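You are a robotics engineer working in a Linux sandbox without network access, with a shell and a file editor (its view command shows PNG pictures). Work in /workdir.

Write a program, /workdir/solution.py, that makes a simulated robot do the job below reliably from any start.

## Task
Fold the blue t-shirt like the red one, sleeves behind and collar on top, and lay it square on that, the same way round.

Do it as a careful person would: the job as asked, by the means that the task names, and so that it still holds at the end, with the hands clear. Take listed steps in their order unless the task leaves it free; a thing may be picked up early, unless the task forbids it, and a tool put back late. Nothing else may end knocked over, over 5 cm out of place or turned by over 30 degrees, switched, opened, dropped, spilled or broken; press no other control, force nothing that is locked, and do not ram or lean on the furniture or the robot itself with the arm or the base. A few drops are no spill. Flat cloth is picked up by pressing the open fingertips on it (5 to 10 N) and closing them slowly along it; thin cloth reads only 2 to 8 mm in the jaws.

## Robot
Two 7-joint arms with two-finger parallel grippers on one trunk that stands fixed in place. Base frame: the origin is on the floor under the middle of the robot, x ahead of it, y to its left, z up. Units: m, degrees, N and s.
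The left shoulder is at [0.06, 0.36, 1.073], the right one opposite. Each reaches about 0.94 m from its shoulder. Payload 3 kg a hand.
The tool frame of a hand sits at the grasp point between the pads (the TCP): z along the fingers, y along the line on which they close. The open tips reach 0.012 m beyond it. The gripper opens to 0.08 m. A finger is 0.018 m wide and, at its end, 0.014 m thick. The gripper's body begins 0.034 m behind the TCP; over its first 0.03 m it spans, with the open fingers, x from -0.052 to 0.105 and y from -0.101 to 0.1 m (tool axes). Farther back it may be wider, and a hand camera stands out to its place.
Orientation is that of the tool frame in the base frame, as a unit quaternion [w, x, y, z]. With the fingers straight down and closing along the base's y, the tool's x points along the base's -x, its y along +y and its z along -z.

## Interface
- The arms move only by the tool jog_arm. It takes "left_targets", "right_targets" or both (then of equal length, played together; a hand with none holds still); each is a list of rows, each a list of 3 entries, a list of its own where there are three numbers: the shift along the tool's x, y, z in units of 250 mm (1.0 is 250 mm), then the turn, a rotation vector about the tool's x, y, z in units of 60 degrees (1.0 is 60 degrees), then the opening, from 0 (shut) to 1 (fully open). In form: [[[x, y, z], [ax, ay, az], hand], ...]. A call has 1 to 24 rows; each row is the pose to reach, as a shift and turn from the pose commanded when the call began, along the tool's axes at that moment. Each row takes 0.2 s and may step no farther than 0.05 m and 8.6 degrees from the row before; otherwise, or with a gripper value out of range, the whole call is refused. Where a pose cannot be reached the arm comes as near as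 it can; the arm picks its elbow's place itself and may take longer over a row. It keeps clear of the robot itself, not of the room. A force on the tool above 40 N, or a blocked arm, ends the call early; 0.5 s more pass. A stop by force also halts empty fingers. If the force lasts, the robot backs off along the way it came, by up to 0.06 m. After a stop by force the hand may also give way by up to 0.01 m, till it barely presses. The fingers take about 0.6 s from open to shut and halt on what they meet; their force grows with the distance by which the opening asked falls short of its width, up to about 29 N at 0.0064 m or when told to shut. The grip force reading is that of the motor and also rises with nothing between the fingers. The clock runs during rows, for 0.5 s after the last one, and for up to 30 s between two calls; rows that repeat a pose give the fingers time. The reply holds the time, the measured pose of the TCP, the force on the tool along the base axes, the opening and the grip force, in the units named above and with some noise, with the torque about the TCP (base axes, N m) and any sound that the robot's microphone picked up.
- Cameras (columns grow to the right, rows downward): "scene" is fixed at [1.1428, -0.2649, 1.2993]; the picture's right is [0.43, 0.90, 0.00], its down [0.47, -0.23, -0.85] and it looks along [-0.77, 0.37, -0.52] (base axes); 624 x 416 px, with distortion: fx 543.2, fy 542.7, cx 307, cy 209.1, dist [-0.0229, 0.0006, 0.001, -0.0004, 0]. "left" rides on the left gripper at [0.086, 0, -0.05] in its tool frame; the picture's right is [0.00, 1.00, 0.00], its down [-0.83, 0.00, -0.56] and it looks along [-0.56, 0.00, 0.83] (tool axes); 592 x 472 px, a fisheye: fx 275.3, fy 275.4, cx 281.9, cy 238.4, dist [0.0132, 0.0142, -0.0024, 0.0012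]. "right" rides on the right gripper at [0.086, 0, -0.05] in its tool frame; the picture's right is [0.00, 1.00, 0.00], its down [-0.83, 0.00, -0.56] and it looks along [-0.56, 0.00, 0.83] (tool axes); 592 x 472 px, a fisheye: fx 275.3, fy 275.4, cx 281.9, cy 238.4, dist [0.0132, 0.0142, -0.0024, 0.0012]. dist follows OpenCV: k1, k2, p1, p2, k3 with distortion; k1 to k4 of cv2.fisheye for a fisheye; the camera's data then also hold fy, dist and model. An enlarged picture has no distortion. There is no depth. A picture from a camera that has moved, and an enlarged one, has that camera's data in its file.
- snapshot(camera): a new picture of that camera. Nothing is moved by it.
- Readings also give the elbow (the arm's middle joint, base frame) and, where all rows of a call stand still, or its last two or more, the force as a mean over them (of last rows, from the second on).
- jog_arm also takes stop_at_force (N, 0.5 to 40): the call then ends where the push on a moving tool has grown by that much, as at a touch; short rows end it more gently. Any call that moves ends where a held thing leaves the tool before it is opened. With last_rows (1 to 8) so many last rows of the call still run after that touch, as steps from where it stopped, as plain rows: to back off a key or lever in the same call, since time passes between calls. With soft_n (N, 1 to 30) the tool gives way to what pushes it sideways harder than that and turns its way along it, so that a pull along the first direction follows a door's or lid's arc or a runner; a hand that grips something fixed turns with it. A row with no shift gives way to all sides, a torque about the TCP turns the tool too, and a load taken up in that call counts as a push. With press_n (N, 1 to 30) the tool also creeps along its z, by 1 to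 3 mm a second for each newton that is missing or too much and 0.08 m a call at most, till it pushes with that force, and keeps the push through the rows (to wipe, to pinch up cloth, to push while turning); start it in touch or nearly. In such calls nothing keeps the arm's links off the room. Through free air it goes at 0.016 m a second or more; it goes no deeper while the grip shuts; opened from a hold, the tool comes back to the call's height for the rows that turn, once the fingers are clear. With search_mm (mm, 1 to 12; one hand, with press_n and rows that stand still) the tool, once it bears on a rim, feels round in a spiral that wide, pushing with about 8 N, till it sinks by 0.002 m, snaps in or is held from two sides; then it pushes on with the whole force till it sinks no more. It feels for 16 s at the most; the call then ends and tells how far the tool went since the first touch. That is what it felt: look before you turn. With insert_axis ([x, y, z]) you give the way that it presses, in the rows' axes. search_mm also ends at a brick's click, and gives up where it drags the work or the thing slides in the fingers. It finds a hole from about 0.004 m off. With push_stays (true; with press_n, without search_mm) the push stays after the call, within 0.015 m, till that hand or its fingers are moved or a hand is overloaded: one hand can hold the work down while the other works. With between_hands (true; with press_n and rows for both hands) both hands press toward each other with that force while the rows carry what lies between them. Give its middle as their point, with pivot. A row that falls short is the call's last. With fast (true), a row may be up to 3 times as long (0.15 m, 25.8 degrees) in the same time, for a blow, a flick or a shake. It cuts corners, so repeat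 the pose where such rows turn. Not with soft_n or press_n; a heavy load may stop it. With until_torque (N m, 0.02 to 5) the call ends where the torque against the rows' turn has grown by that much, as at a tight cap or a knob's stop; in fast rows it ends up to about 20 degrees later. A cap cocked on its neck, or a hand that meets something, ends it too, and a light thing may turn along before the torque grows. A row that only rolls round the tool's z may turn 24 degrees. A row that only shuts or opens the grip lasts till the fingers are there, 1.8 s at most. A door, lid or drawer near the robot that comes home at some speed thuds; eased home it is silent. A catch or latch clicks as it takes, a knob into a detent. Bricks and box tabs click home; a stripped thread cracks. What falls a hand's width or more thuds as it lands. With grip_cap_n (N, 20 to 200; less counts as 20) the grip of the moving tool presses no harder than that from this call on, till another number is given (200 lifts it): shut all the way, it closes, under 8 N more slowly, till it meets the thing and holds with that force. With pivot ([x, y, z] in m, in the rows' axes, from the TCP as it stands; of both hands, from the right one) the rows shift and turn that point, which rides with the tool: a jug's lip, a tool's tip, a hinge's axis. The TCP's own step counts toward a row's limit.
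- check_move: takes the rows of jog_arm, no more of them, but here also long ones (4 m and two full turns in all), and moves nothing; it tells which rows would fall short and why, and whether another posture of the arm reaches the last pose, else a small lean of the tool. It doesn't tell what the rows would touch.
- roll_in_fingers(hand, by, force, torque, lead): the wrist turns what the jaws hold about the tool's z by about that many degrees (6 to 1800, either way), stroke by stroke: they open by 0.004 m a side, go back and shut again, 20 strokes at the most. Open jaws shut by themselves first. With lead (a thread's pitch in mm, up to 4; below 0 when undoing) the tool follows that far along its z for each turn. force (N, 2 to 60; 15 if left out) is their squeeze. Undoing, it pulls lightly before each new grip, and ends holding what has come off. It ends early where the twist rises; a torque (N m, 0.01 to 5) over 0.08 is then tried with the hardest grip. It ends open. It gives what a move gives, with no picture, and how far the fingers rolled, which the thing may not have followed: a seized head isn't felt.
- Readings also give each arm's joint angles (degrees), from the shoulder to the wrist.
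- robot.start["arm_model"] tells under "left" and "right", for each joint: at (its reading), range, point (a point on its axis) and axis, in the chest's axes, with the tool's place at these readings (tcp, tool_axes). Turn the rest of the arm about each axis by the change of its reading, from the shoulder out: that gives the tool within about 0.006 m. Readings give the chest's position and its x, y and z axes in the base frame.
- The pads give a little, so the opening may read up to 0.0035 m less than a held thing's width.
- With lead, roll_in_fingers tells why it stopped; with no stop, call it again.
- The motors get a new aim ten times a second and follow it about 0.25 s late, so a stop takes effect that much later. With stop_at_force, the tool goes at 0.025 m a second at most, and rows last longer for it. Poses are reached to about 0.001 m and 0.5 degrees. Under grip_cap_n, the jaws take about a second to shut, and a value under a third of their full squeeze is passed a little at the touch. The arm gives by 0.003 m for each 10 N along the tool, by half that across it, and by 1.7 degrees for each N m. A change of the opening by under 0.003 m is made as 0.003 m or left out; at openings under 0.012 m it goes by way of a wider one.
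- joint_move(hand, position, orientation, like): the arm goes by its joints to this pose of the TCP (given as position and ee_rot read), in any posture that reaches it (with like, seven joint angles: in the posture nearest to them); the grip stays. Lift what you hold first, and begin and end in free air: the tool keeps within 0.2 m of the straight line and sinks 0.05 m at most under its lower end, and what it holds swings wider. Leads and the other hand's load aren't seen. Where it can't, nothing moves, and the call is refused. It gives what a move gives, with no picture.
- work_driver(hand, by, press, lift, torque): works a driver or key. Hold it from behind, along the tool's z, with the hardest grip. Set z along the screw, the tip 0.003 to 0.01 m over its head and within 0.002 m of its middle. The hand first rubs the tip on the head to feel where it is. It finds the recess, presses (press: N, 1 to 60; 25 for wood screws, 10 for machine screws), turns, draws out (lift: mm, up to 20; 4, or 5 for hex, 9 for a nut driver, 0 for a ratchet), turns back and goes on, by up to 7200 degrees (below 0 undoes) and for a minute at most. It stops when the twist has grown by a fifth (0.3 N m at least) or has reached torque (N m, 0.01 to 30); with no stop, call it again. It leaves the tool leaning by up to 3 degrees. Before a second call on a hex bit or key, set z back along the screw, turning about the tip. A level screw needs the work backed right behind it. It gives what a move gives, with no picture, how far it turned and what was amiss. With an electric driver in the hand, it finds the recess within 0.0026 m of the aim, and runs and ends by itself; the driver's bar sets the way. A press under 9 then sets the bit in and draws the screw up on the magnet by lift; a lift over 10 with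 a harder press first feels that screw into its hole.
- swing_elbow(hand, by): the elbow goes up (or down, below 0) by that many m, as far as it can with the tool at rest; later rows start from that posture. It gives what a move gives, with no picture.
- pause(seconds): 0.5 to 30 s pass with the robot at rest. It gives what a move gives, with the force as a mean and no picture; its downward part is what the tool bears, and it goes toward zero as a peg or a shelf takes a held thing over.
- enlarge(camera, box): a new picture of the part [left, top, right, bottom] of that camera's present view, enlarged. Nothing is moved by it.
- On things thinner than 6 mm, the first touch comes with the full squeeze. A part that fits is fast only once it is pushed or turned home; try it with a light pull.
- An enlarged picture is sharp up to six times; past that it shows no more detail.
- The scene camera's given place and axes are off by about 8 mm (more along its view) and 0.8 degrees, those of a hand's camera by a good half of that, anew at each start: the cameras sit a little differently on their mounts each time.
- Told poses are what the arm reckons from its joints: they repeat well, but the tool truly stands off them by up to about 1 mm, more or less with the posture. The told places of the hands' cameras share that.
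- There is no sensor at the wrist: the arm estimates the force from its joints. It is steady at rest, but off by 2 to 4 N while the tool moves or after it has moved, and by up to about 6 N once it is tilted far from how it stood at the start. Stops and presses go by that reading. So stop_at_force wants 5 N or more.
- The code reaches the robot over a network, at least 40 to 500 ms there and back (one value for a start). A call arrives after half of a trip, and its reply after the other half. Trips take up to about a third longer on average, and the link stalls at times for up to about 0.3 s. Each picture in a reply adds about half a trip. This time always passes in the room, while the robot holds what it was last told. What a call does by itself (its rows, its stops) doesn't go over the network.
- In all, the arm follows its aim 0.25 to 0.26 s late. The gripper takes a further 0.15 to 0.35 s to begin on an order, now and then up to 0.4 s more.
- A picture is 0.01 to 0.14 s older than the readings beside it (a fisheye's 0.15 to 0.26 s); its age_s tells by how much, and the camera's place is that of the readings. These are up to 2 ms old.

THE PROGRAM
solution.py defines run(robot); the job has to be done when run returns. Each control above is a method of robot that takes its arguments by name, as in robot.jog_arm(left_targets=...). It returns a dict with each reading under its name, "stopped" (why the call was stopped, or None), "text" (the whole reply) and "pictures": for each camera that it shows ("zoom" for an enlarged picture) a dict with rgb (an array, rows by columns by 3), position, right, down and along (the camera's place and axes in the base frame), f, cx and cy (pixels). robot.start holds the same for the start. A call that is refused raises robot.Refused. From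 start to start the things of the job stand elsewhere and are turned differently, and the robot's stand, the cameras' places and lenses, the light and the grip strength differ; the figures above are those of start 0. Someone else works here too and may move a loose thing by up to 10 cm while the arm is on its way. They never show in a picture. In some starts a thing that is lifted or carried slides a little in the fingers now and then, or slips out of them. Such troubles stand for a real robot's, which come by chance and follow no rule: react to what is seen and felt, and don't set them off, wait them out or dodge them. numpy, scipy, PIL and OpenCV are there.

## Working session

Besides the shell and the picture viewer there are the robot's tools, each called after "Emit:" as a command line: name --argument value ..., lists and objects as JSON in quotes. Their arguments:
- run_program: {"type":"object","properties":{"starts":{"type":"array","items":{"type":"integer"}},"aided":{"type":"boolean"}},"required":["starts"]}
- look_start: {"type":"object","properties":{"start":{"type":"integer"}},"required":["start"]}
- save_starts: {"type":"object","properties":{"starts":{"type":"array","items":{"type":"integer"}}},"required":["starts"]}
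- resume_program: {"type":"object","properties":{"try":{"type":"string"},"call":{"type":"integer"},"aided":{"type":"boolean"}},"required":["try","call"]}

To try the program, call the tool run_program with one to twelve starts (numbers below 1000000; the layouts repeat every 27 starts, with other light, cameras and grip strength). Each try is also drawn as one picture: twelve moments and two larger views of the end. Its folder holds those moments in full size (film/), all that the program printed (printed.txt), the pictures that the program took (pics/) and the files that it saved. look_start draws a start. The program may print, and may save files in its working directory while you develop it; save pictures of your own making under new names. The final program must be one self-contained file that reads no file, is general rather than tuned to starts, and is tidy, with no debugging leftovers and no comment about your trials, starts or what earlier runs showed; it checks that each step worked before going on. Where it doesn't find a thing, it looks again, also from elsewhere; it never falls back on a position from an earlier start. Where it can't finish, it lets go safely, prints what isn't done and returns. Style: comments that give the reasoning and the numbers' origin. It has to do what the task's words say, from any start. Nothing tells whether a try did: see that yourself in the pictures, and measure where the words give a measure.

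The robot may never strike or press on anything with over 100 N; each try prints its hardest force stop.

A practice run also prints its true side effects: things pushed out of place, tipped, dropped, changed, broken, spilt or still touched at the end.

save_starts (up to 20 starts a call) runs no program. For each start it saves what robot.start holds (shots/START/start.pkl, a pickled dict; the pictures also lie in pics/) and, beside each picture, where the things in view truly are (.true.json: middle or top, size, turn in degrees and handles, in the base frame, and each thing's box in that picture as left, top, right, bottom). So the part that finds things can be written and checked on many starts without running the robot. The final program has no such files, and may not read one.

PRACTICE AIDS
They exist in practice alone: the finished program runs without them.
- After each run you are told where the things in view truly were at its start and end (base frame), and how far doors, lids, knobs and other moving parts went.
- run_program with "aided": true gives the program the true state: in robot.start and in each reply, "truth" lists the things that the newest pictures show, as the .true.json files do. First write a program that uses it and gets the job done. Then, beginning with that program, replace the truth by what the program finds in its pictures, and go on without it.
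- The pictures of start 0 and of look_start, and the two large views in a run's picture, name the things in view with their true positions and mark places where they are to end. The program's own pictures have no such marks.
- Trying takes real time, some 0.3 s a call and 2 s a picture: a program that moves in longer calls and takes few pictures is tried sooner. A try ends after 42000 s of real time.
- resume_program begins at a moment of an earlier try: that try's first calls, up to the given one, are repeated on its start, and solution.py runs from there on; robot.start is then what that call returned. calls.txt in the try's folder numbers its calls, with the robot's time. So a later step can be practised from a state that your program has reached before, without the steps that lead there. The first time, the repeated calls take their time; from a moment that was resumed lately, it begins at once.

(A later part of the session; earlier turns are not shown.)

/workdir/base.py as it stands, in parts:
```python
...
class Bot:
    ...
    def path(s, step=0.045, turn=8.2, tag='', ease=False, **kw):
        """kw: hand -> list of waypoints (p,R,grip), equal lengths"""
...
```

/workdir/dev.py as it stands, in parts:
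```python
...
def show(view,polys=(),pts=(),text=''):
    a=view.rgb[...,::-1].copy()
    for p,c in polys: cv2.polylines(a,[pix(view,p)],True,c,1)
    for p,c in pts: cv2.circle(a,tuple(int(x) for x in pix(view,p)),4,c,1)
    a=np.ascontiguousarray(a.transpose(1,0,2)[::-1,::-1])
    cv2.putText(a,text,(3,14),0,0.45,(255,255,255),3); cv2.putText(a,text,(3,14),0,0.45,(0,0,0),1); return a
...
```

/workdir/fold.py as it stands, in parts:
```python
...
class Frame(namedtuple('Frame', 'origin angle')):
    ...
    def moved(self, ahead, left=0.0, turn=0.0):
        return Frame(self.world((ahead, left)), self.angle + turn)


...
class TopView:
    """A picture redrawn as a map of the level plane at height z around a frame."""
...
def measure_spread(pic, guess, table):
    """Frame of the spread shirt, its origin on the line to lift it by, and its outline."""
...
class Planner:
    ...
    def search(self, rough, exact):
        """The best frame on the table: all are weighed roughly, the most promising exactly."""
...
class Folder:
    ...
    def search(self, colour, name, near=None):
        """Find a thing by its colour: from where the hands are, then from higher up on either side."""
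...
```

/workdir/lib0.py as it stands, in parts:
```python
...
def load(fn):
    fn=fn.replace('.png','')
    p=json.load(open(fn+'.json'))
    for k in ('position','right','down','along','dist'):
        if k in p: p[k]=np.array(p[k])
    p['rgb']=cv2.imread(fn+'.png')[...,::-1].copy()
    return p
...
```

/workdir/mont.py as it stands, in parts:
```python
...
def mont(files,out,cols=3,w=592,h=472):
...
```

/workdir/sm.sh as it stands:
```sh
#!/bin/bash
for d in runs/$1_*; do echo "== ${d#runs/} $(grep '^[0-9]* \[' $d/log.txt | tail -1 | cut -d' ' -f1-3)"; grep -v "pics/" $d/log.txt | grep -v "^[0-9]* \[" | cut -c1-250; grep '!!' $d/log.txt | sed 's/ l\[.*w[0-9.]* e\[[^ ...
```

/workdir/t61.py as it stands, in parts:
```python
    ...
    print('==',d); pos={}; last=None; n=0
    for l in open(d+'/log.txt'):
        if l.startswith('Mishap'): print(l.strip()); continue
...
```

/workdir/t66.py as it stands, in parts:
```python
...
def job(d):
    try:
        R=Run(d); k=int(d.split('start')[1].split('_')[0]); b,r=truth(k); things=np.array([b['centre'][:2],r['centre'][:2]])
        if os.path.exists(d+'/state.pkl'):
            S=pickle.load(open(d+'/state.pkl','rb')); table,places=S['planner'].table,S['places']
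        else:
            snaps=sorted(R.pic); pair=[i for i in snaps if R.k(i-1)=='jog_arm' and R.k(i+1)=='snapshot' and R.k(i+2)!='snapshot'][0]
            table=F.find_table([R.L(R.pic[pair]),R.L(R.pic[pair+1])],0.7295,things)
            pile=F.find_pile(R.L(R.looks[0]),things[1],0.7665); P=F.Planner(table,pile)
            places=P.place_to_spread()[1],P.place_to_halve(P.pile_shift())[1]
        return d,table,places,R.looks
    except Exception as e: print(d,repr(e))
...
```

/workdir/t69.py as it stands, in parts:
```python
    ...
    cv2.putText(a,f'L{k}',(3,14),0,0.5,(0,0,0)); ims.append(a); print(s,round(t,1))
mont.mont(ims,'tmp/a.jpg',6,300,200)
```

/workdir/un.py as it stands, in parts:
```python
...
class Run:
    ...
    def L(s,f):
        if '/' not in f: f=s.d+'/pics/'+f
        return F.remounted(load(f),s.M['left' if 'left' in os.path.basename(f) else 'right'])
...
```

Emit:
run_program --starts '[957,958,959,960,961,962,964,965,968,969,971,991]' --aided true

```text
start 957: the program ran to its end; ended at 644 s after 376 calls; force stops 0; side effects: none; picture: runs/046_start957/film.png
truly, at the start (base frame, m): blue t-shirt middle [0.719, -0.076, 0.752], its own corners (two of the hem, then the upper outer ends) [[0.683, -0.119, 0.733], [0.72, -0.069, 0.732], [0.774, -0.119, 0.731], [0.63, 0.009, 0.732]], the middle of its top edge [0.745, -0.025, 0.732], 22% lying open; folded red t-shirt middle [0.563, 0.093, 0.761], turned -46.0 degrees; folded white t-shirt middle [0.568, 0.097, 0.74], turned -47.0 degrees
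truly, at the end (base frame, m): blue t-shirt middle [0.694, -0.173, 0.721], its own corners (two of the hem, then the upper outer ends) [[0.718, -0.364, 0.595], [0.501, -0.142, 0.619], [0.602, 0.05, 0.777], [0.918, -0.288, 0.731]], the middle of its top edge [0.719, -0.151, 0.732], 53% lying open
truly, parts that move: lotto drum crank turns from 0 (shut) to 360 (open) degrees: -0 at the start, -0 to -0 on the way, -0 at the end

start 958: the program ran to its end; ended at 942 s after 593 calls; force stops 0; side effects: none; picture: runs/046_start958/film.png
truly, at the start (base frame, m): blue t-shirt middle [0.683, 0.032, 0.752], its own corners (two of the hem, then the upper outer ends) [[0.669, -0.021, 0.733], [0.681, 0.039, 0.732], [0.752, 0.019, 0.731], [0.566, 0.071, 0.732]], the middle of its top edge [0.685, 0.09, 0.732], 22% lying open; folded red t-shirt middle [0.468, 0.246, 0.761], turned -36.0 degrees; folded white t-shirt middle [0.468, 0.257, 0.74], turned -37.0 degrees
truly, at the end (base frame, m): blue t-shirt middle [0.462, 0.232, 0.785], its own corners (two of the hem, then the upper outer ends) [[0.491, 0.308, 0.773], [0.5, 0.295, 0.778], [0.465, 0.264, 0.774], [0.519, 0.24, 0.787]], the middle of its top edge [0.538, 0.325, 0.773], 28% lying open; folded red t-shirt middle [0.468, 0.246, 0.761], turned -36.0 degrees; folded white t-shirt middle [0.468, 0.257, 0.74], turned -37.0 degrees

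start 959: the program ran to its end; ended at 640 s after 396 calls; force stops 0; side effects: none; picture: runs/046_start959/film.png
truly, at the start (base frame, m): blue t-shirt middle [0.673, -0.081, 0.752], its own corners (two of the hem, then the upper outer ends) [[0.66, -0.135, 0.733], [0.67, -0.074, 0.732], [0.742, -0.093, 0.731], [0.554, -0.047, 0.732]], the middle of its top edge [0.672, -0.023, 0.732], 22% lying open; folded red t-shirt middle [0.442, 0.159, 0.761], turned -20.0 degrees; folded white t-shirt middle [0.446, 0.163, 0.74], turned -22.0 degrees
truly, at the end (base frame, m): blue t-shirt middle [0.439, 0.146, 0.785], its own corners (two of the hem, then the upper outer ends) [[0.457, 0.216, 0.779], [0.486, 0.219, 0.774], [0.433, 0.182, 0.772], [0.491, 0.163, 0.781]], the middle of its top edge [0.48, 0.261, 0.773], 29% lying open; folded red t-shirt middle [0.442, 0.159, 0.761], turned -20.0 degrees; folded white t-shirt middle [0.446, 0.163, 0.74], turned -22.0 degrees
truly, parts that move: lotto drum crank turns from 0 (shut) to 360 (open) degrees: -0 at the start, -0 to -0 on the way, -0 at the end

start 960: the program ran to its end; ended at 494 s after 266 calls; force stops 0; side effects: none; picture: runs/046_start960/film.png
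truly, at the start (base frame, m): blue t-shirt middle [0.479, -0.429, 0.752], its own corners (two of the hem, then the upper outer ends) [[0.428, -0.45, 0.733], [0.484, -0.423, 0.732], [0.51, -0.492, 0.731], [0.44, -0.312, 0.732]], the middle of its top edge [0.527, -0.396, 0.732], 22% lying open; folded red t-shirt middle [0.494, -0.092, 0.761], turned -93.0 degrees; folded white t-shirt middle [0.501, -0.094, 0.74], turned -94.0 degrees
truly, at the end (base frame, m): blue t-shirt middle [0.489, -0.092, 0.786], its own corners (two of the hem, then the upper outer ends) [[0.586, -0.072, 0.773], [0.565, -0.089, 0.773], [0.515, -0.082, 0.773], [0.519, -0.121, 0.788]], the middle of its top edge [0.601, -0.097, 0.773], 27% lying open; folded red t-shirt middle [0.494, -0.092, 0.761], turned -93.0 degrees; folded white t-shirt middle [0.501, -0.094, 0.74], turned -94.0 degrees

start 961: the program ran to its end; ended at 1028 s after 477 calls; force stops 0; side effects: none; picture: runs/046_start961/film.png
truly, at the start (base frame, m): blue t-shirt middle [0.645, -0.087, 0.752], its own corners (two of the hem, then the upper outer ends) [[0.615, -0.134, 0.733], [0.645, -0.08, 0.732], [0.706, -0.121, 0.731], [0.546, -0.014, 0.731]], the middle of its top edge [0.664, -0.033, 0.732], 22% lying open; folded red t-shirt middle [0.496, 0.188, 0.761], turned -42.0 degrees; folded white t-shirt middle [0.501, 0.197, 0.74], turned -43.0 degrees
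truly, at the end (base frame, m): blue t-shirt middle [0.493, 0.18, 0.785], its own corners (two of the hem, then the upper outer ends) [[0.533, 0.255, 0.773], [0.557, 0.238, 0.773], [0.498, 0.209, 0.772], [0.547, 0.168, 0.784]], the middle of its top edge [0.567, 0.272, 0.773], 28% lying open; folded red t-shirt middle [0.496, 0.188, 0.761], turned -42.0 degrees; folded white t-shirt middle [0.5, 0.197, 0.74], turned -43.0 degrees
truly, parts that move: lotto drum crank turns from 0 (shut) to 360 (open) degrees: -0 at the start, -0 to -0 on the way, -0 at the end

start 962: the program ran to its end; ended at 512 s after 307 calls; force stops 0; side effects: none; picture: runs/046_start962/film.png
truly, at the start (base frame, m): blue t-shirt middle [0.629, 0.071, 0.752], its own corners (two of the hem, then the upper outer ends) [[0.602, 0.023, 0.733], [0.629, 0.078, 0.732], [0.692, 0.041, 0.731], [0.525, 0.137, 0.732]], the middle of its top edge [0.645, 0.127, 0.732], 22% lying open; folded red t-shirt middle [0.461, 0.3, 0.761], turned -25.0 degrees; folded white t-shirt middle [0.463, 0.307, 0.74], turned -26.0 degrees
truly, at the end (base frame, m): blue t-shirt middle [0.46, 0.289, 0.784], its own corners (two of the hem, then the upper outer ends) [[0.48, 0.369, 0.773], [0.519, 0.351, 0.773], [0.451, 0.327, 0.773], [0.482, 0.307, 0.779]], the middle of its top edge [0.506, 0.397, 0.773], 30% lying open; folded red t-shirt middle [0.461, 0.3, 0.761], turned -25.0 degrees; folded white t-shirt middle [0.463, 0.307, 0.74], turned -26.0 degrees

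start 964: the program ran to its end; ended at 392 s after 234 calls; force stops 0; side effects: none; picture: runs/046_start964/film.png
truly, at the start (base frame, m): blue t-shirt middle [0.421, -0.431, 0.752], its own corners (two of the hem, then the upper outer ends) [[0.367, -0.444, 0.733], [0.426, -0.426, 0.732], [0.44, -0.499, 0.731], [0.401, -0.31, 0.732]], the middle of its top edge [0.473, -0.406, 0.732], 22% lying open; folded red t-shirt middle [0.542, -0.147, 0.761], turned -82.0 degrees; folded white t-shirt middle [0.55, -0.139, 0.74], turned -83.0 degrees
truly, at the end (base frame, m): blue t-shirt middle [0.431, -0.439, 0.735], its own corners (two of the hem, then the upper outer ends) [[0.251, -0.585, 0.686], [0.243, -0.275, 0.697], [0.511, -0.228, 0.783], [0.553, -0.685, 0.736]], the middle of its top edge [0.448, -0.452, 0.732], 68% lying open

start 965: the program ran to its end; ended at 415 s after 223 calls; force stops 0; side effects: none; picture: runs/046_start965/film.png
truly, at the start (base frame, m): blue t-shirt middle [0.658, 0.077, 0.752], its own corners (two of the hem, then the upper outer ends) [[0.619, 0.037, 0.733], [0.66, 0.083, 0.732], [0.71, 0.03, 0.731], [0.577, 0.169, 0.732]], the middle of its top edge [0.689, 0.125, 0.732], 22% lying open; folded red t-shirt middle [0.516, 0.403, 0.761], turned -54.0 degrees; folded white t-shirt middle [0.525, 0.403, 0.74], turned -55.0 degrees
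truly, at the end (base frame, m): blue t-shirt middle [0.506, 0.401, 0.783], its own corners (two of the hem, then the upper outer ends) [[0.557, 0.452, 0.773], [0.602, 0.434, 0.773], [0.507, 0.456, 0.79], [0.535, 0.392, 0.772]], the middle of its top edge [0.602, 0.473, 0.773], 30% lying open; folded red t-shirt middle [0.516, 0.403, 0.761], turned -54.0 degrees; folded white t-shirt middle [0.526, 0.403, 0.74], turned -55.0 degrees

start 968: the program ran to its end; ended at 884 s after 550 calls; force stops 0; side effects: none; picture: runs/046_start968/film.png
truly, at the start (base frame, m): blue t-shirt middle [0.623, -0.079, 0.752], its own corners (two of the hem, then the upper outer ends) [[0.605, -0.131, 0.733], [0.622, -0.072, 0.732], [0.691, -0.097, 0.731], [0.509, -0.032, 0.732]], the middle of its top edge [0.629, -0.021, 0.732], 22% lying open; folded red t-shirt middle [0.443, 0.183, 0.761], turned -31.0 degrees; folded white t-shirt middle [0.443, 0.194, 0.74], turned -32.0 degrees
truly, at the end (base frame, m): blue t-shirt middle [0.7, -0.127, 0.735], its own corners (two of the hem, then the upper outer ends) [[0.566, 0.12, 0.752], [0.503, -0.15, 0.705], [0.795, -0.346, 0.735], [0.617, -0.217, 0.739]], the middle of its top edge [0.876, -0.191, 0.736], 64% lying open

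start 969: the program ran to its end; ended at 864 s after 603 calls; force stops 0; side effects: none; picture: runs/046_start969/film.png
truly, at the start (base frame, m): blue t-shirt middle [0.647, 0.007, 0.752], its own corners (two of the hem, then the upper outer ends) [[0.62, -0.042, 0.733], [0.647, 0.014, 0.732], [0.71, -0.023, 0.731], [0.543, 0.073, 0.732]], the middle of its top edge [0.662, 0.063, 0.732], 22% lying open; folded red t-shirt middle [0.517, 0.221, 0.761], turned -41.0 degrees; folded white t-shirt middle [0.52, 0.23, 0.74], turned -42.0 degrees
truly, at the end (base frame, m): blue t-shirt middle [0.684, -0.05, 0.742], its own corners (two of the hem, then the upper outer ends) [[0.902, -0.23, 0.732], [0.656, -0.1, 0.731], [0.475, 0.056, 0.732], [0.585, -0.147, 0.729]], the middle of its top edge [0.625, 0.101, 0.732], 40% lying open

start 971: the program ran to its end; ended at 703 s after 368 calls; force stops 0; side effects: none; picture: runs/046_start971/film.png
truly, at the start (base frame, m): blue t-shirt middle [0.649, -0.069, 0.752], its own corners (two of the hem, then the upper outer ends) [[0.64, -0.123, 0.733], [0.647, -0.062, 0.732], [0.719, -0.076, 0.731], [0.53, -0.041, 0.732]], the middle of its top edge [0.646, -0.011, 0.732], 22% lying open; folded red t-shirt middle [0.491, 0.155, 0.761], turned -41.0 degrees; folded white t-shirt middle [0.495, 0.164, 0.74], turned -42.0 degrees
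truly, at the end (base frame, m): blue t-shirt middle [0.66, -0.144, 0.736], its own corners (two of the hem, then the upper outer ends) [[0.591, 0.025, 0.732], [0.833, -0.193, 0.732], [0.798, -0.264, 0.731], [0.55, 0.004, 0.731]], the middle of its top edge [0.753, -0.061, 0.732], 56% lying open
truly, parts that move: lotto drum crank turns from 0 (shut) to 360 (open) degrees: -0 at the start, -0 to -0 on the way, -0 at the end

start 991: the program ran to its end; ended at 716 s after 332 calls; force stops 0; side effects: none; picture: runs/046_start991/film.png
truly, at the start (base frame, m): blue t-shirt middle [0.421, -0.431, 0.752], its own corners (two of the hem, then the upper outer ends) [[0.367, -0.444, 0.733], [0.426, -0.426, 0.732], [0.44, -0.499, 0.731], [0.401, -0.31, 0.732]], the middle of its top edge [0.473, -0.406, 0.732], 22% lying open; folded red t-shirt middle [0.542, -0.147, 0.761], turned -82.0 degrees; folded white t-shirt middle [0.55, -0.139, 0.74], turned -83.0 degrees
truly, at the end (base frame, m): blue t-shirt middle [0.534, -0.151, 0.786], its own corners (two of the hem, then the upper outer ends) [[0.629, -0.11, 0.773], [0.601, -0.141, 0.773], [0.555, -0.129, 0.773], [0.556, -0.172, 0.787]], the middle of its top edge [0.647, -0.136, 0.773], 27% lying open; folded red t-shirt middle [0.54, -0.147, 0.761], turned -82.0 degrees; folded white t-shirt middle [0.549, -0.14, 0.74], turned -83.0 degrees
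```

```bash
cd /workdir && cp good_043.py solution.py; ./sm.sh 046
```

```text
== 046_start957 376 [7163] t=644.0
Mishap in the step "halve": the left hand has lost the shirt.
Mishap in the step "halve": the spread shirt does not lie flat.
Mishap in the step "halve": the spread shirt does not lie flat.
Mishap in the step "halve": the spread shirt does not lie flat.
Not done: the blue shirt does not lie neatly folded on the red one.
124 [1728] t=226.4 spread>take_cuff>take>travel>move n12F  !! right hand out of reach, approached as far as the arm can: row 4 (row 4: the arm is stretched; short by 0.013 m and 14.0 degrees)
127 [1730] t=229.3 spread>take_cuff>take>travel>move>move n9F  !! right hand out of reach, approached as far as the arm can: row 1 (row 1: the arm is stretched; short by 0.015 m and 17.0 degrees)
== 046_start958 592 [10188] t=941.9
Mishap in the step "stack": the right hand has lost the shirt.
Mishap in the step "halve": the spread shirt does not lie flat.
Mishap in the step "halve": the spread shirt shows its back.
The parcel is off by 0.012 at its edges, 0.010 in size and 0.005 at the collar; it sticks out by 0.006 and fills 90% of its rectangle.
The blue shirt lies folded on the red one.
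146 [2227] t=273.8 spread>take_cuff>find_shirt>look>travel>move n15F  !! left hand out of reach, approached as far as the arm can: row 3 (row 3: the arm is stretched; short by 0.004 m and 13.0 degrees)
149 [2229] t=277.1 spread>take_cuff>find_shirt>look>travel>move>move n13F  !! left hand out of reach, approached as far as the arm can: row 1 (row 1: the arm is stretched; short by 0.004 m and 16.0 degrees)
580 [10174] t=921.3 check>look>travel>move n13F  !! left hand out of reach, approached as far as the arm can: row 2 (row 2: joint 5, 6 at its end (1 is at the shoulder); short by 0.049 m and 0.0 degrees)
583 [10177] t=925.1 check>look>travel>move>move n10F  !! left hand out of reach, approached as far as the arm can: row 4 (row 4: joint 5, 6 at its end (1 is at the shoulder); short by 0.015 m and 9.0 degrees)
586 [10179] t=929.3 check>look>travel>part_arms>move n6F  !! left hand out of reach, approached as far as the arm can: row 1 (row 1: joint 5, 6 at its end (1 is at the shoulder); short by 0.05 m and 15.0 degrees)
== 046_start959 395 [6654] t=640.0
Mishap in the step "spread": INJECTED while hanging.
Mishap in the step "halve": the spread shirt does not lie flat.
Mishap in the step "halve": the spread shirt does not lie flat.
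The parcel is off by 0.005 at its edges, 0.006 in size and 0.004 at the collar; it sticks out by 0.005 and fills 93% of its rectangle.
The blue shirt lies folded on the red one.
247 [4559] t=380.5 spread>take_cuff>take>travel>move n13F  !! right hand out of reach, approached as far as the arm can: row 4 (row 4: the arm is stretched; short by 0.01 m and 7.0 degrees)
250 [4560] t=383.2 spread>take_cuff>take>travel>move>move n10F  !! right hand out of reach, approached as far as the arm can: row 1 (row 1: the arm is stretched; short by 0.021 m and 15.0 degrees)
383 [6639] t=619.5 check>look>travel>move n11F  !! left hand out of reach, approached as far as the arm can: row 5 (row 5: joint 5, 6 at its end (1 is at the shoulder); short by 0.01 m and 5.0 degrees)
386 [6641] t=622.2 check>look>travel>move>move n6F  !! left hand out of reach, approached as far as the arm can: row 1 (row 1: joint 5, 6 at its end (1 is at the shoulder); short by 0.023 m and 11.0 degrees)
389 [6645] t=627.4 check>look>travel>part_arms>move n5F  !! left hand out of reach, approached as far as the arm can: row 1 (row 1: joint 5, 6 at its end (1 is at the shoulder); short by 0.064 m and 16.0 degrees)
== 046_start960 265 [5492] t=493.5
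Mishap in the step "spread": INJECTED while hanging.
Mishap in the step "halve": the spread shirt does not lie flat.
The parcel is off by 0.007 at its edges, 0.008 in size and 0.006 at the collar; it sticks out by 0.002 and fills 92% of its rectangle.
The blue shirt lies folded on the red one.
234 [4830] t=428.4 stack>look_at_pile>look>travel>move n13F  !! left hand out of reach, approached as far as the arm can: row 1 (row 1: the arm would meet the other arm; short by 0.024 m and 0.0 degrees)
== 046_start961 476 [10358] t=1026.9
Mishap in the step "stack": the right hand has lost the shirt.
Mishap in the step "halve": the spread shirt does not lie flat.
Mishap in the step "halve": the spread shirt shows its back.
The parcel is off by 0.008 at its edges, 0.008 in size and 0.007 at the collar; it sticks out by 0.004 and fills 89% of its rectangle.
The blue shirt lies folded on the red one.
== 046_start962 306 [5478] t=512.3
Mishap in the step "g": INJECTED halve.
The parcel is off by 0.010 at its edges, 0.005 in size and 0.006 at the collar; it sticks out by 0.001 and fills 93% of its rectangle.
The blue shirt lies folded on the red one.
115 [1450] t=207.2 spread>take_cuff>take>travel>move n14F  !! right hand out of reach, approached as far as the arm can: row 4 (row 4: the arm is stretched; short by 0.005 m and 3.0 degrees)
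118 [1452] t=210.2 spread>take_cuff>take>travel>move>move n10F  !! right hand out of reach, approached as far as the arm can: row 1 (row 1: the arm is stretched; short by 0.012 m and 10.0 degrees)
294 [5464] t=491.5 check>look>travel>move n13F  !! left hand out of reach, approached as far as the arm can: row 3 (row 3: joint 5, 6 at its end (1 is at the shoulder); short by 0.028 m and 3.0 degrees)
297 [5466] t=494.5 check>look>travel>move>move n10F  !! left hand out of reach, approached as far as the arm can: row 3 (row 3: joint 5, 6 at its end (1 is at the shoulder); short by 0.009 m and 2.0 degrees)
300 [5470] t=499.4 check>look>travel>part_arms>move n7F  !! left hand out of reach, approached as far as the arm can: row 1 (row 1: joint 5, 6 at its end (1 is at the shoulder); short by 0.024 m and 10.0 degrees)
== 046_start964 234 [4007] t=391.8
Mishap in the step "spread": INJECTED while hanging.
Mishap in the step "halve": the spread shirt does not lie flat.
Mishap in the step "halve": the spread shirt shows its back.
Mishap in the step "spread": the shirt has been moved.
Not done: the blue shirt does not lie neatly folded on the red one.
== 046_start965 222 [4129] t=414.9
Mishap in the step "g": INJECTED halve.
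The parcel is off by 0.011 at its edges, 0.009 in size and 0.002 at the collar; it sticks out by 0.005 and fills 92% of its rectangle.
The blue shirt lies folded on the red one.
== 046_start968 550 [10703] t=883.7
Mishap in the step "g": INJECTED stack.
Mishap in the step "halve": the spread shirt does not lie flat.
Mishap in the step "halve": the spread shirt does not lie flat.
Mishap in the step "halve": the spread shirt does not lie flat.
Not done: the blue shirt does not lie neatly folded on the red one.
135 [2213] t=259.2 put_down>part_arms>move n9F  !! left hand out of reach, approached as far as the arm can: row 5 (row 5: joint 5, 6 at its end (1 is at the shoulder); short by 0.038 m and 15.0 degrees)
== 046_start969 603 [10169] t=863.5
Mishap in the step "stack": the right hand has lost the shirt.
Mishap in the step "halve": the spread shirt does not lie flat.
Mishap in the step "halve": the spread shirt does not lie flat.
Mishap in the step "halve": the spread shirt does not lie flat.
Not done: the blue shirt does not lie neatly folded on the red one.
== 046_start971 368 [6593] t=702.7
Mishap in the step "g": INJECTED stack.
Mishap in the step "halve": the spread shirt does not lie flat.
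Mishap in the step "halve": the spread shirt does not lie flat.
Mishap in the step "g": the doubled shirt is askew (0.243 long, collar 0.009 off its middle).
Not done: the blue shirt does not lie neatly folded on the red one.
219 [4470] t=429.0 spread>take_cuff>take>travel>move n11F  !! right hand out of reach, approached as far as the arm can: row 3 (row 3: the arm is stretched; short by 0.023 m and 14.0 degrees)
222 [4472] t=432.1 spread>take_cuff>take>travel>move>move n9F  !! right hand out of reach, approached as far as the arm can: row 1 (row 1: the arm is stretched; short by 0.025 m and 16.0 degrees)
== 046_start991 331 [7598] t=714.8
Mishap in the step "g": INJECTED stack.
The parcel is off by 0.006 at its edges, 0.006 in size and 0.006 at the collar; it sticks out by 0.004 and fills 90% of its rectangle.
The blue shirt lies folded on the red one.
```

```bash
cd /workdir && cat > t70.py <<'E'
from un import *
import sys,re
ims=[]
for d in sorted(glob.glob('runs/046_*')):
    S=pickle.load(open(d+'/state.pkl','rb')); R=Run(d); L=open(d+'/log.txt').read().split('\n')
    for i,l in enumerate(L):
        if ' halve>look>picture' in l and L[i+1].startswith('Mishap'):
            f=l.split()[1]; v=F.TopView(R.L(d+'/'+f),S['places'][0].moved(-0.1),S['planner'].table.top,0.3)
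            ims.append(show(v,text=f'{d[-3:]} c{l.split()[0]} {L[i+1][-12:]}')[:]); a=ims[-1][100:540].copy(); cv2.putText(a,f'{d[-3:]} c{l.split()[0]} {L[i+1][-9:]}',(5,30),0,1,(0,0,0),2); ims[-1]=a
mont.mont(ims,'tmp/a.jpg',5,360,264)
E
python3 t70.py; python3 t61.py runs/046_start{957,958,959,960,961,964,968,969,971} | sed 's/np.float64//g' | grep -v "turn$" | sed "s/pics.*png//; s/'//g; s/0\.//g" | cut -c1-110
```

```text
== runs/046_start957
64 pinch {l: 0043, r: 0799}
68  hang l 0043 {hemA: 352, hemB: 506, slvA: 473, slvB: 011, neck: 242}
78    grab r 0026 depth 455 near [(hemB, (056)), (slvA, (035))]
Mishap in the step "halve": the left hand has lost the shirt.
140 pinch {l: 0799, r: 0079}
144  hang r 0063 {hemA: 166, hemB: 067, slvA: 343, slvB: 202, neck: 245}
153    grab l 0026 depth 291 near []
161  hang l 0026 {hemA: 458, hemB: 304, slvA: 045, slvB: 409, neck: 172}
170    grab r 003 depth 428 near [(hemA, (029))]
178  hang r 003 {hemA: 026, hemB: 263, slvA: 492, slvB: 34, neck: 43}
188    grab l 0036 depth 433 near [(neck, (022))]
Mishap in the step "halve": the spread shirt does not lie flat.
219 pinch {l: 004, r: 0799}
223  hang l 004 {hemA: 514, hemB: 352, slvA: 014, slvB: 48, neck: 243}
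242    grab r 0043 depth 461 near [(slvB, (021))]
256    grab r 0053 depth 467 near [(slvB, (013))]
270    grab r 0043 depth 461 near [(slvB, (024))]
278  hang r 004 {hemA: 095, hemB: 313, slvA: 448, slvB: 012, neck: 212}
287    grab l 0026 depth 423 near [(slvA, (027))]
295  hang l 0026 {hemA: 497, hemB: 332, slvA: 023, slvB: 458, neck: 215}
314    grab r 004 depth 439 near [(slvB, (05))]
Mishap in the step "halve": the spread shirt does not lie flat.
345 pinch {l: 0026, r: 0799}
349  hang l 0026 {hemA: 484, hemB: 315, slvA: 041, slvB: 461, neck: 22}
359    grab r 0026 depth 441 near [(slvB, (031))]
Mishap in the step "halve": the spread shirt does not lie flat.
== runs/046_start958
63 pinch {l: 0034, r: 08}
67  hang l 0032 {hemA: 35, hemB: 502, slvA: 471, slvB: 014, neck: 247}
77    grab r 0024 depth 455 near [(hemB, (066)), (slvA, (023))]
Mishap in the step "stack": the right hand has lost the shirt.
166 pinch {l: 0032, r: 08}
170  hang l 0032 {hemA: 475, hemB: 331, slvA: 016, slvB: 428, neck: 195}
206    grab r 0024 depth 454 near [(hemA, (031)), (slvB, (054))]
214  hang r 0024 {hemA: 023, hemB: 285, slvA: 474, slvB: 314, neck: 406}
250    grab l 004 depth 46 near [(slvA, (013))]
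258  hang l 004 {hemA: 487, hemB: 337, slvA: 028, slvB: 396, neck: 14}
294    grab r 0024 depth 459 near [(hemA, (032))]
302  hang r 0024 {hemA: 027, hemB: 265, slvA: 471, slvB: 323, neck: 413}
339    grab l 002 depth 417 near [(slvA, (069)), (neck, (031))]
Mishap in the step "halve": the spread shirt does not lie flat.
367 pinch {l: 004, r: 08}
371  hang l 004 {hemA: 467, hemB: 425, slvA: 2, slvB: 301, neck: 04}
407    grab r 0024 depth 449 near [(hemA, (029))]
415  hang r 0024 {hemA: 026, hemB: 275, slvA: 476, slvB: 323, neck: 426}
451    grab l 0026 depth 459 near [(slvA, (029))]
459  hang l 0026 {hemA: 487, hemB: 329, slvA: 031, slvB: 438, neck: 206}
469    grab r 0032 depth 417 near [(slvB, (05))]
Mishap in the step "halve": the spread shirt shows its back.
497 pinch {l: 0796, r: 004}
501  hang r 004 {hemA: 514, hemB: 353, slvA: 002, slvB: 484, neck: 243}
520    grab l 0022 depth 465 near [(slvB, (018))]
== runs/046_start959
63 pinch {l: 0043, r: 08}
Mishap in the step "spread": INJECTED while hanging.
86 pinch {l: 0029, r: 08}
90  hang l 0029 {hemA: 187, hemB: 348, slvA: 391, slvB: 106, neck: 242}
99    grab r 0033 depth 37 near [(slvA, (033))]
107  hang r 0033 {hemA: 493, hemB: 326, slvA: 025, slvB: 463, neck: 235}
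143    grab l 0039 depth 466 near [(hemA, (035)), (slvB, (014))]
151  hang l 0039 {hemA: 029, hemB: 264, slvA: 485, slvB: 004, neck: 248}
187    grab r 0029 depth 465 near [(slvA, (031))]
195  hang r 0029 {hemA: 503, hemB: 337, slvA: 017, slvB: 463, neck: 223}
223    grab l 0037 depth 444 near []
Mishap in the step "halve": the spread shirt does not lie flat.
264 pinch {l: 0798, r: 0025}
268  hang r 0022 {hemA: 506, hemB: 349, slvA: 005, slvB: 473, neck: 227}
278    grab l 0037 depth 45 near [(slvB, (064))]
Mishap in the step "halve": the spread shirt does not lie flat.
309 pinch {l: 0029, r: 08}
313  hang l 0029 {hemA: 335, hemB: 499, slvA: 481, slvB: 006, neck: 242}
323    grab r 0024 depth 448 near [(hemB, (048))]
== runs/046_start960
56 pinch {l: 0053, r: 08}
Mishap in the step "spread": INJECTED while hanging.
79 pinch {l: 0048, r: 08}
83  hang l 0046 {hemA: 077, hemB: 135, slvA: 38, slvB: 359, neck: 384}
92    grab r 0048 depth 365 near [(slvA, (038)), (neck, (058))]
105    grab r 0039 depth 367 near [(slvA, (036)), (neck, (057))]
113  hang r 0039 {hemA: 41, hemB: 366, slvA: 178, slvB: 214, neck: 029}
122    grab l 0039 depth 385 near [(hemA, (023)), (hemB, (033))]
130  hang l 0039 {hemA: 012, hemB: 261, slvA: 476, slvB: 32, neck: 413}
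158    grab r 0039 depth 414 near [(neck, (01))]
Mishap in the step "halve": the spread shirt does not lie flat.
186 pinch {l: 0798, r: 0048}
190  hang r 0046 {hemA: 513, hemB: 351, slvA: 01, slvB: 473, neck: 24}
200    grab l 0032 depth 465 near []
== runs/046_start961
63 pinch {l: 0043, r: 0799}
67  hang l 0043 {hemA: 354, hemB: 504, slvA: 47, slvB: 016, neck: 241}
77    grab r 003 depth 455 near [(slvA, (05))]
Mishap in the step "stack": the right hand has lost the shirt.
156 pinch {l: 0027, r: 0799}
160  hang l 0027 {hemA: 271, hemB: 003, slvA: 025, slvB: 488, neck: 269}
196    grab r 0035 depth 467 near [(slvB, (028))]
204  hang r 0032 {hemA: 329, hemB: 497, slvA: 457, slvB: 019, neck: 222}
240    grab l 0024 depth 468 near [(hemB, (029)), (slvA, (036))]
248  hang l 0022 {hemA: 271, hemB: 024, slvA: 326, slvB: 497, neck: 414}
276    grab r 0043 depth 423 near [(neck, (045))]
290    grab r 0041 depth 422 near [(neck, (04))]
Mishap in the step "halve": the spread shirt does not lie flat.
318 pinch {l: 0799, r: 0038}
322  hang r 0038 {hemA: 342, hemB: 507, slvA: 208, slvB: 013, neck: 231}
341    grab l 0 depth 47 near []
355    grab l 0027 depth 456 near [(hemB, (058)), (slvA, (069))]
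Mishap in the step "halve": the spread shirt shows its back.
383 pinch {l: 0797, r: 0062}
387  hang r 003 {hemA: 487, hemB: 327, slvA: 014, slvB: 473, neck: 236}
415    grab l 0024 depth 449 near []
== runs/046_start964
65 pinch {l: 0062, r: 08}
Mishap in the step "spread": INJECTED while hanging.
88 pinch {l: 0034, r: 08}
92  hang l 0032 {hemA: 256, hemB: 094, slvA: 21, slvB: 417, neck: 311}
101    grab r 0024 depth 387 near [(slvB, (024))]
109  hang r 0024 {hemA: 337, hemB: 492, slvA: 45, slvB: 025, neck: 22}
145    grab l 0026 depth 473 near [(hemB, (021)), (slvA, (061))]
153  hang l 0026 {hemA: 284, hemB: 012, slvA: 322, slvB: 496, neck: 415}
163    grab r 0026 depth 424 near [(neck, (047))]
Mishap in the step "halve": the spread shirt does not lie flat.
191 pinch {l: 0795, r: 0051}
195  hang r 005 {hemA: 349, hemB: 517, slvA: 472, slvB: 01, neck: 244}
205    grab l 0026 depth 466 near [(hemB, (057)), (slvA, (021))]
Mishap in the step "halve": the spread shirt shows its back.
Mishap in the step "spread": the shirt has been moved.
== runs/046_start968
60 pinch {l: 0032, r: 08}
64  hang l 0032 {hemA: 353, hemB: 503, slvA: 475, slvB: 011, neck: 251}
74    grab r 0026 depth 455 near [(hemB, (066)), (slvA, (027))]
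Mishap in the step "g": INJECTED stack.
152 pinch {l: 08, r: 0058}
156  hang r 0019 {hemA: 458, hemB: 417, slvA: 183, slvB: 316, neck: 086}
192    grab l 0032 depth 456 near [(hemA, (014)), (hemB, (042))]
200  hang l 0032 {hemA: 008, hemB: 234, slvA: 437, slvB: 311, neck: 386}
209    grab r 0045 depth 424 near [(slvA, (021))]
222    grab r 0048 depth 423 near [(slvA, (02))]
235    grab r 0048 depth 424 near [(slvA, (021))]
243  hang r 0045 {hemA: 436, hemB: 346, slvA: 119, slvB: 32, neck: 062}
252    grab l 0032 depth 426 near [(hemA, (014))]
260  hang l 0032 {hemA: 006, hemB: 251, slvA: 454, slvB: 328, neck: 398}
270    grab r 0061 depth 417 near [(slvA, (057)), (neck, (026))]
283    grab r 0042 depth 432 near [(slvA, (018)), (neck, (054))]
296    grab r 0038 depth 429 near [(slvA, (021)), (neck, (06))]
Mishap in the step "halve": the spread shirt does not lie flat.
324 pinch {l: 0032, r: 0797}
328  hang l 0029 {hemA: 006, hemB: 246, slvA: 462, slvB: 327, neck: 407}
337    grab r 0038 depth 436 near [(slvA, (029))]
345  hang r 0038 {hemA: 423, hemB: 312, slvA: 033, slvB: 294, neck: 069}
354    grab l 0029 depth 406 near [(hemA, (021))]
362  hang l 0029 {hemA: 013, hemB: 233, slvA: 464, slvB: 346, neck: 42}
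381    grab r 0029 depth 445 near [(slvA, (022)), (neck, (041))]
Mishap in the step "halve": the spread shirt does not lie flat.
409 pinch {l: 0035, r: 0797}
413  hang l 0035 {hemA: 013, hemB: 223, slvA: 46, slvB: 343, neck: 42}
422    grab r 0051 depth 442 near [(slvA, (051))]
435    grab r 0045 depth 437 near [(slvA, (051))]
448    grab r 0045 depth 433 near [(slvA, (06))]
456  hang r 0042 {hemA: 48, hemB: 334, slvA: 028, slvB: 43, neck: 192}
492    grab l 0032 depth 454 near [(hemA, (032))]
500  hang l 0029 {hemA: 026, hemB: 269, slvA: 492, slvB: 314, neck: 41}
510    grab r 0 depth 439 near [(neck, (059))]
533    grab r 0032 depth 412 near [(neck, (042))]
Mishap in the step "halve": the spread shirt does not lie flat.
== runs/046_start969
60 pinch {l: 0046, r: 0801}
64  hang l 0044 {hemA: 354, hemB: 505, slvA: 478, slvB: 014, neck: 25}
74    grab r 0042 depth 459 near [(slvA, (031))]
88    grab r 0031 depth 474 near [(slvA, (006))]
Mishap in the step "stack": the right hand has lost the shirt.
164 pinch {l: 0048, r: 0796}
168  hang l 0046 {hemA: 507, hemB: 352, slvA: 007, slvB: 479, neck: 242}
187    grab r 0033 depth 465 near [(hemA, (045)), (slvB, (018))]
Mishap in the step "halve": the spread shirt does not lie flat.
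218 pinch {l: 0033, r: 0801}
222  hang l 0031 {hemA: 519, hemB: 355, slvA: 006, slvB: 472, neck: 231}
258    grab r 0026 depth 496 near [(hemA, (03)), (slvB, (024))]
266  hang r 0024 {hemA: 028, hemB: 268, slvA: 495, slvB: 337, neck: 421}
302    grab l 004 depth 47 near [(slvA, (026))]
310  hang l 0037 {hemA: 483, hemB: 327, slvA: 021, slvB: 357, neck: 098}
346    grab r 0029 depth 462 near [(hemA, (024))]
354  hang r 0029 {hemA: 026, hemB: 265, slvA: 494, slvB: 33, neck: 421}
390    grab l 0029 depth 469 near [(slvA, (029)), (neck, (066))]
Mishap in the step "halve": the spread shirt does not lie flat.
422 pinch {l: 0064, r: 0799}
426  hang l 0033 {hemA: 495, hemB: 383, slvA: 074, slvB: 382, neck: 122}
462    grab r 0026 depth 476 near [(hemA, (021))]
470  hang r 0026 {hemA: 023, hemB: 283, slvA: 485, slvB: 318, neck: 417}
506    grab l 0033 depth 461 near [(slvA, (025))]
514  hang l 0033 {hemA: 495, hemB: 339, slvA: 019, slvB: 411, neck: 155}
550    grab r 0035 depth 468 near [(hemA, (031))]
558  hang r 0033 {hemA: 018, hemB: 257, slvA: 492, slvB: 321, neck: 409}
586    grab l 0031 depth 418 near [(neck, (054))]
Mishap in the step "halve": the spread shirt does not lie flat.
== runs/046_start971
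57 pinch {l: 005, r: 08}
61  hang l 0048 {hemA: 352, hemB: 506, slvA: 473, slvB: 015, neck: 247}
80    grab r 0025 depth 459 near [(hemB, (059)), (slvA, (042))]
Mishap in the step "g": INJECTED stack.
158 pinch {l: 0069, r: 08}
162  hang l 0033 {hemA: 405, hemB: 441, slvA: 289, slvB: 182, neck: 055}
171    grab r 0025 depth 412 near [(hemA, (04)), (hemB, (05))]
179  hang r 0025 {hemA: 277, hemB: 03, slvA: 319, slvB: 484, neck: 414}
198    grab l 0036 depth 436 near []
Mishap in the step "halve": the spread shirt does not lie flat.
237 pinch {l: 0796, r: 0018}
241  hang r 0018 {hemA: 281, hemB: 01, slvA: 354, slvB: 514, neck: 455}
269    grab l 0 depth 45 near [(neck, (06))]
283    grab l 0036 depth 458 near [(neck, (045))]
Mishap in the step "halve": the spread shirt does not lie flat.
311 pinch {l: 0046, r: 0798}
315  hang l 0045 {hemA: 345, hemB: 516, slvA: 482, slvB: 01, neck: 25}
325    grab r 0034 depth 467 near [(slvA, (027))]
Mishap in the step "g": the doubled shirt is askew (243 long, collar 009 off its middle).
```

View /workdir/tmp/a.jpg

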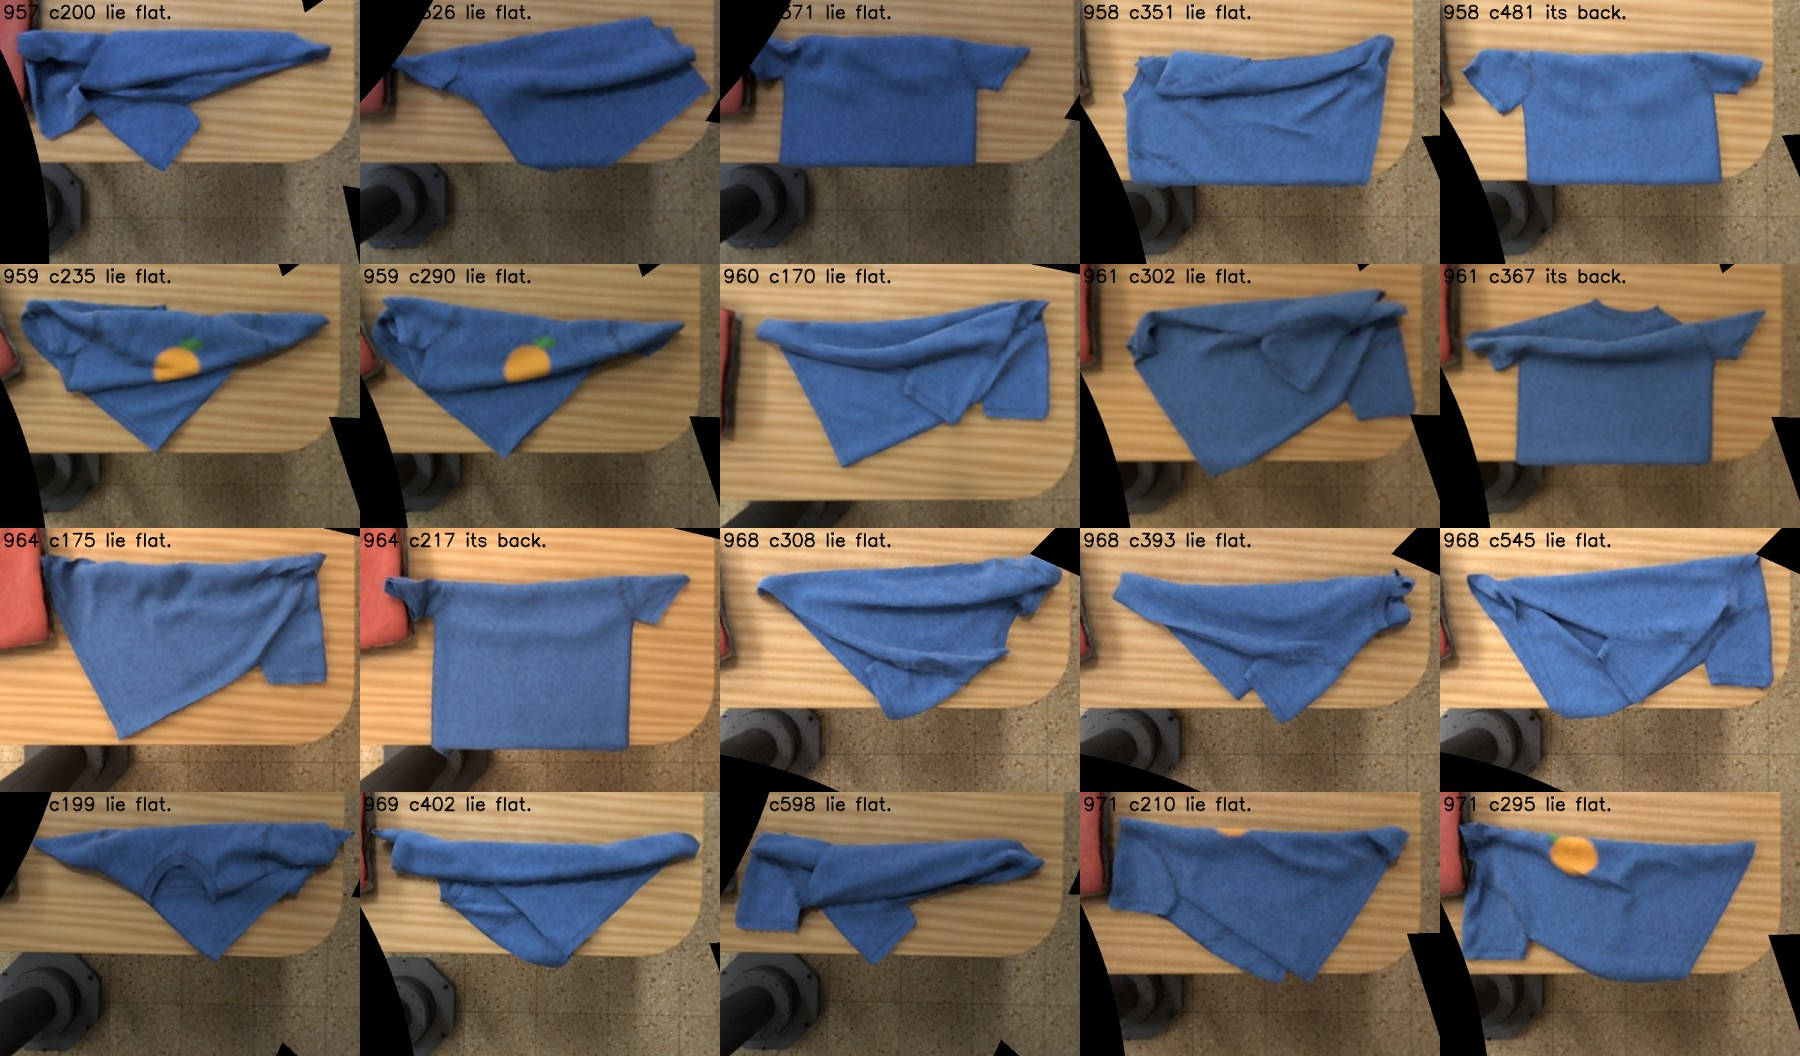

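```bash
cd /workdir && cat > t71.py <<'E'
from un import *
import re
rows=[]
for d in sorted(glob.glob('runs/0[234]*')):
    if not os.path.exists(d+'/log.txt') or d[5:8]<'023': continue
    w=None;n=0
    for l in open(d+'/log.txt'):
        m=re.match(r'(\d+) \[\d+\] t=\S+ (\S+) n\S+ l(\[.*?\]) F\S+ w(\S+) .*? r(\[.*?\]) F\S+ w(\S+)',l)
        if m and re.search('(take_hanging_tip|take_other_cuff)>stay$',m[2]) and max(float(m[4]),float(m[6]))<0.03:
            pl,pr=np.array(eval(m[3])),np.array(eval(m[5])); w=float(m[4] if pl[2]<pr[2] else m[6]); top=pl if pl[2]>pr[2] else pr; n+=1
            ok=np.linalg.norm(last[2:4]-top,axis=1).min()<0.05
        m=re.match(r'\s+(\d+) (\S+) (\S+) (\[\[.*?\]\]) (\[.*?\])',l)
        if m:
            last=np.array(eval(m[4]))
            if m[3].startswith('halve') and w is not None:
                if ok and np.linalg.norm(last[2]-last[3])>0.38:
                    near=np.linalg.norm(last[:2,None]-last[2:],axis=-1).min(); rows.append((w,'hem' if near<0.2 else 'ok',n==1))
                w=None
from collections import Counter
for w in sorted({r[0] for r in rows}): print(w,dict(Counter(r[1]+('1' if r[2] else '') for r in rows if r[0]==w)))
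d='runs/046_start957'; S=pickle.load(open(d+'/state.pkl','rb')); f=[l.split()[1] for l in open(d+'/log.txt') if ' halve>look>pic' in l][-1]
import sys
try: F.measure_spread(Run(d).L(d+'/'+f),S['places'][0].moved(-0.1),S['planner'].table)
except F.Failed:
    L=sys.exc_info()[2].tb_next.tb_frame.f_locals; print({k:np.round(L[k],3) for k in('width','left','right','a','b','armpits')})
E
python3 t71.py
```

```text
0.002 {'ok1': 1}
0.0022 {'ok': 3, 'ok1': 1}
0.0023 {'ok': 3, 'ok1': 2}
0.0024 {'ok1': 11, 'ok': 5, 'hem': 3}
0.0025 {'ok1': 24, 'ok': 5, 'hem': 1}
0.0026 {'ok1': 17, 'hem': 1, 'ok': 7}
0.0027 {'ok': 2, 'ok1': 6}
0.0028 {'ok1': 2, 'ok': 1}
0.0029 {'ok1': 3, 'ok': 1}
0.003 {'ok1': 5}
0.0031 {'ok1': 2, 'ok': 1}
0.0032 {'ok1': 3, 'ok': 3}
0.0033 {'hem': 2, 'ok': 1}
0.0034 {'ok1': 2, 'ok': 2}
0.0035 {'ok1': 3, 'ok': 2}
0.0036 {'ok': 2, 'ok1': 2}
0.0037 {'ok1': 1, 'ok': 1, 'hem': 2}
0.0038 {'ok': 2, 'hem1': 1}
0.004 {'hem': 1}
0.0044 {'hem': 1}
0.0046 {'hem': 2}
0.005 {'hem': 1}
{'width': np.float64(0.319), 'left': np.float64(0.191), 'right': np.float64(-0.126), 'a': np.float64(-0.068), 'b': np.float64(-0.023), 'armpits': array([0.036, 0.019])}
```

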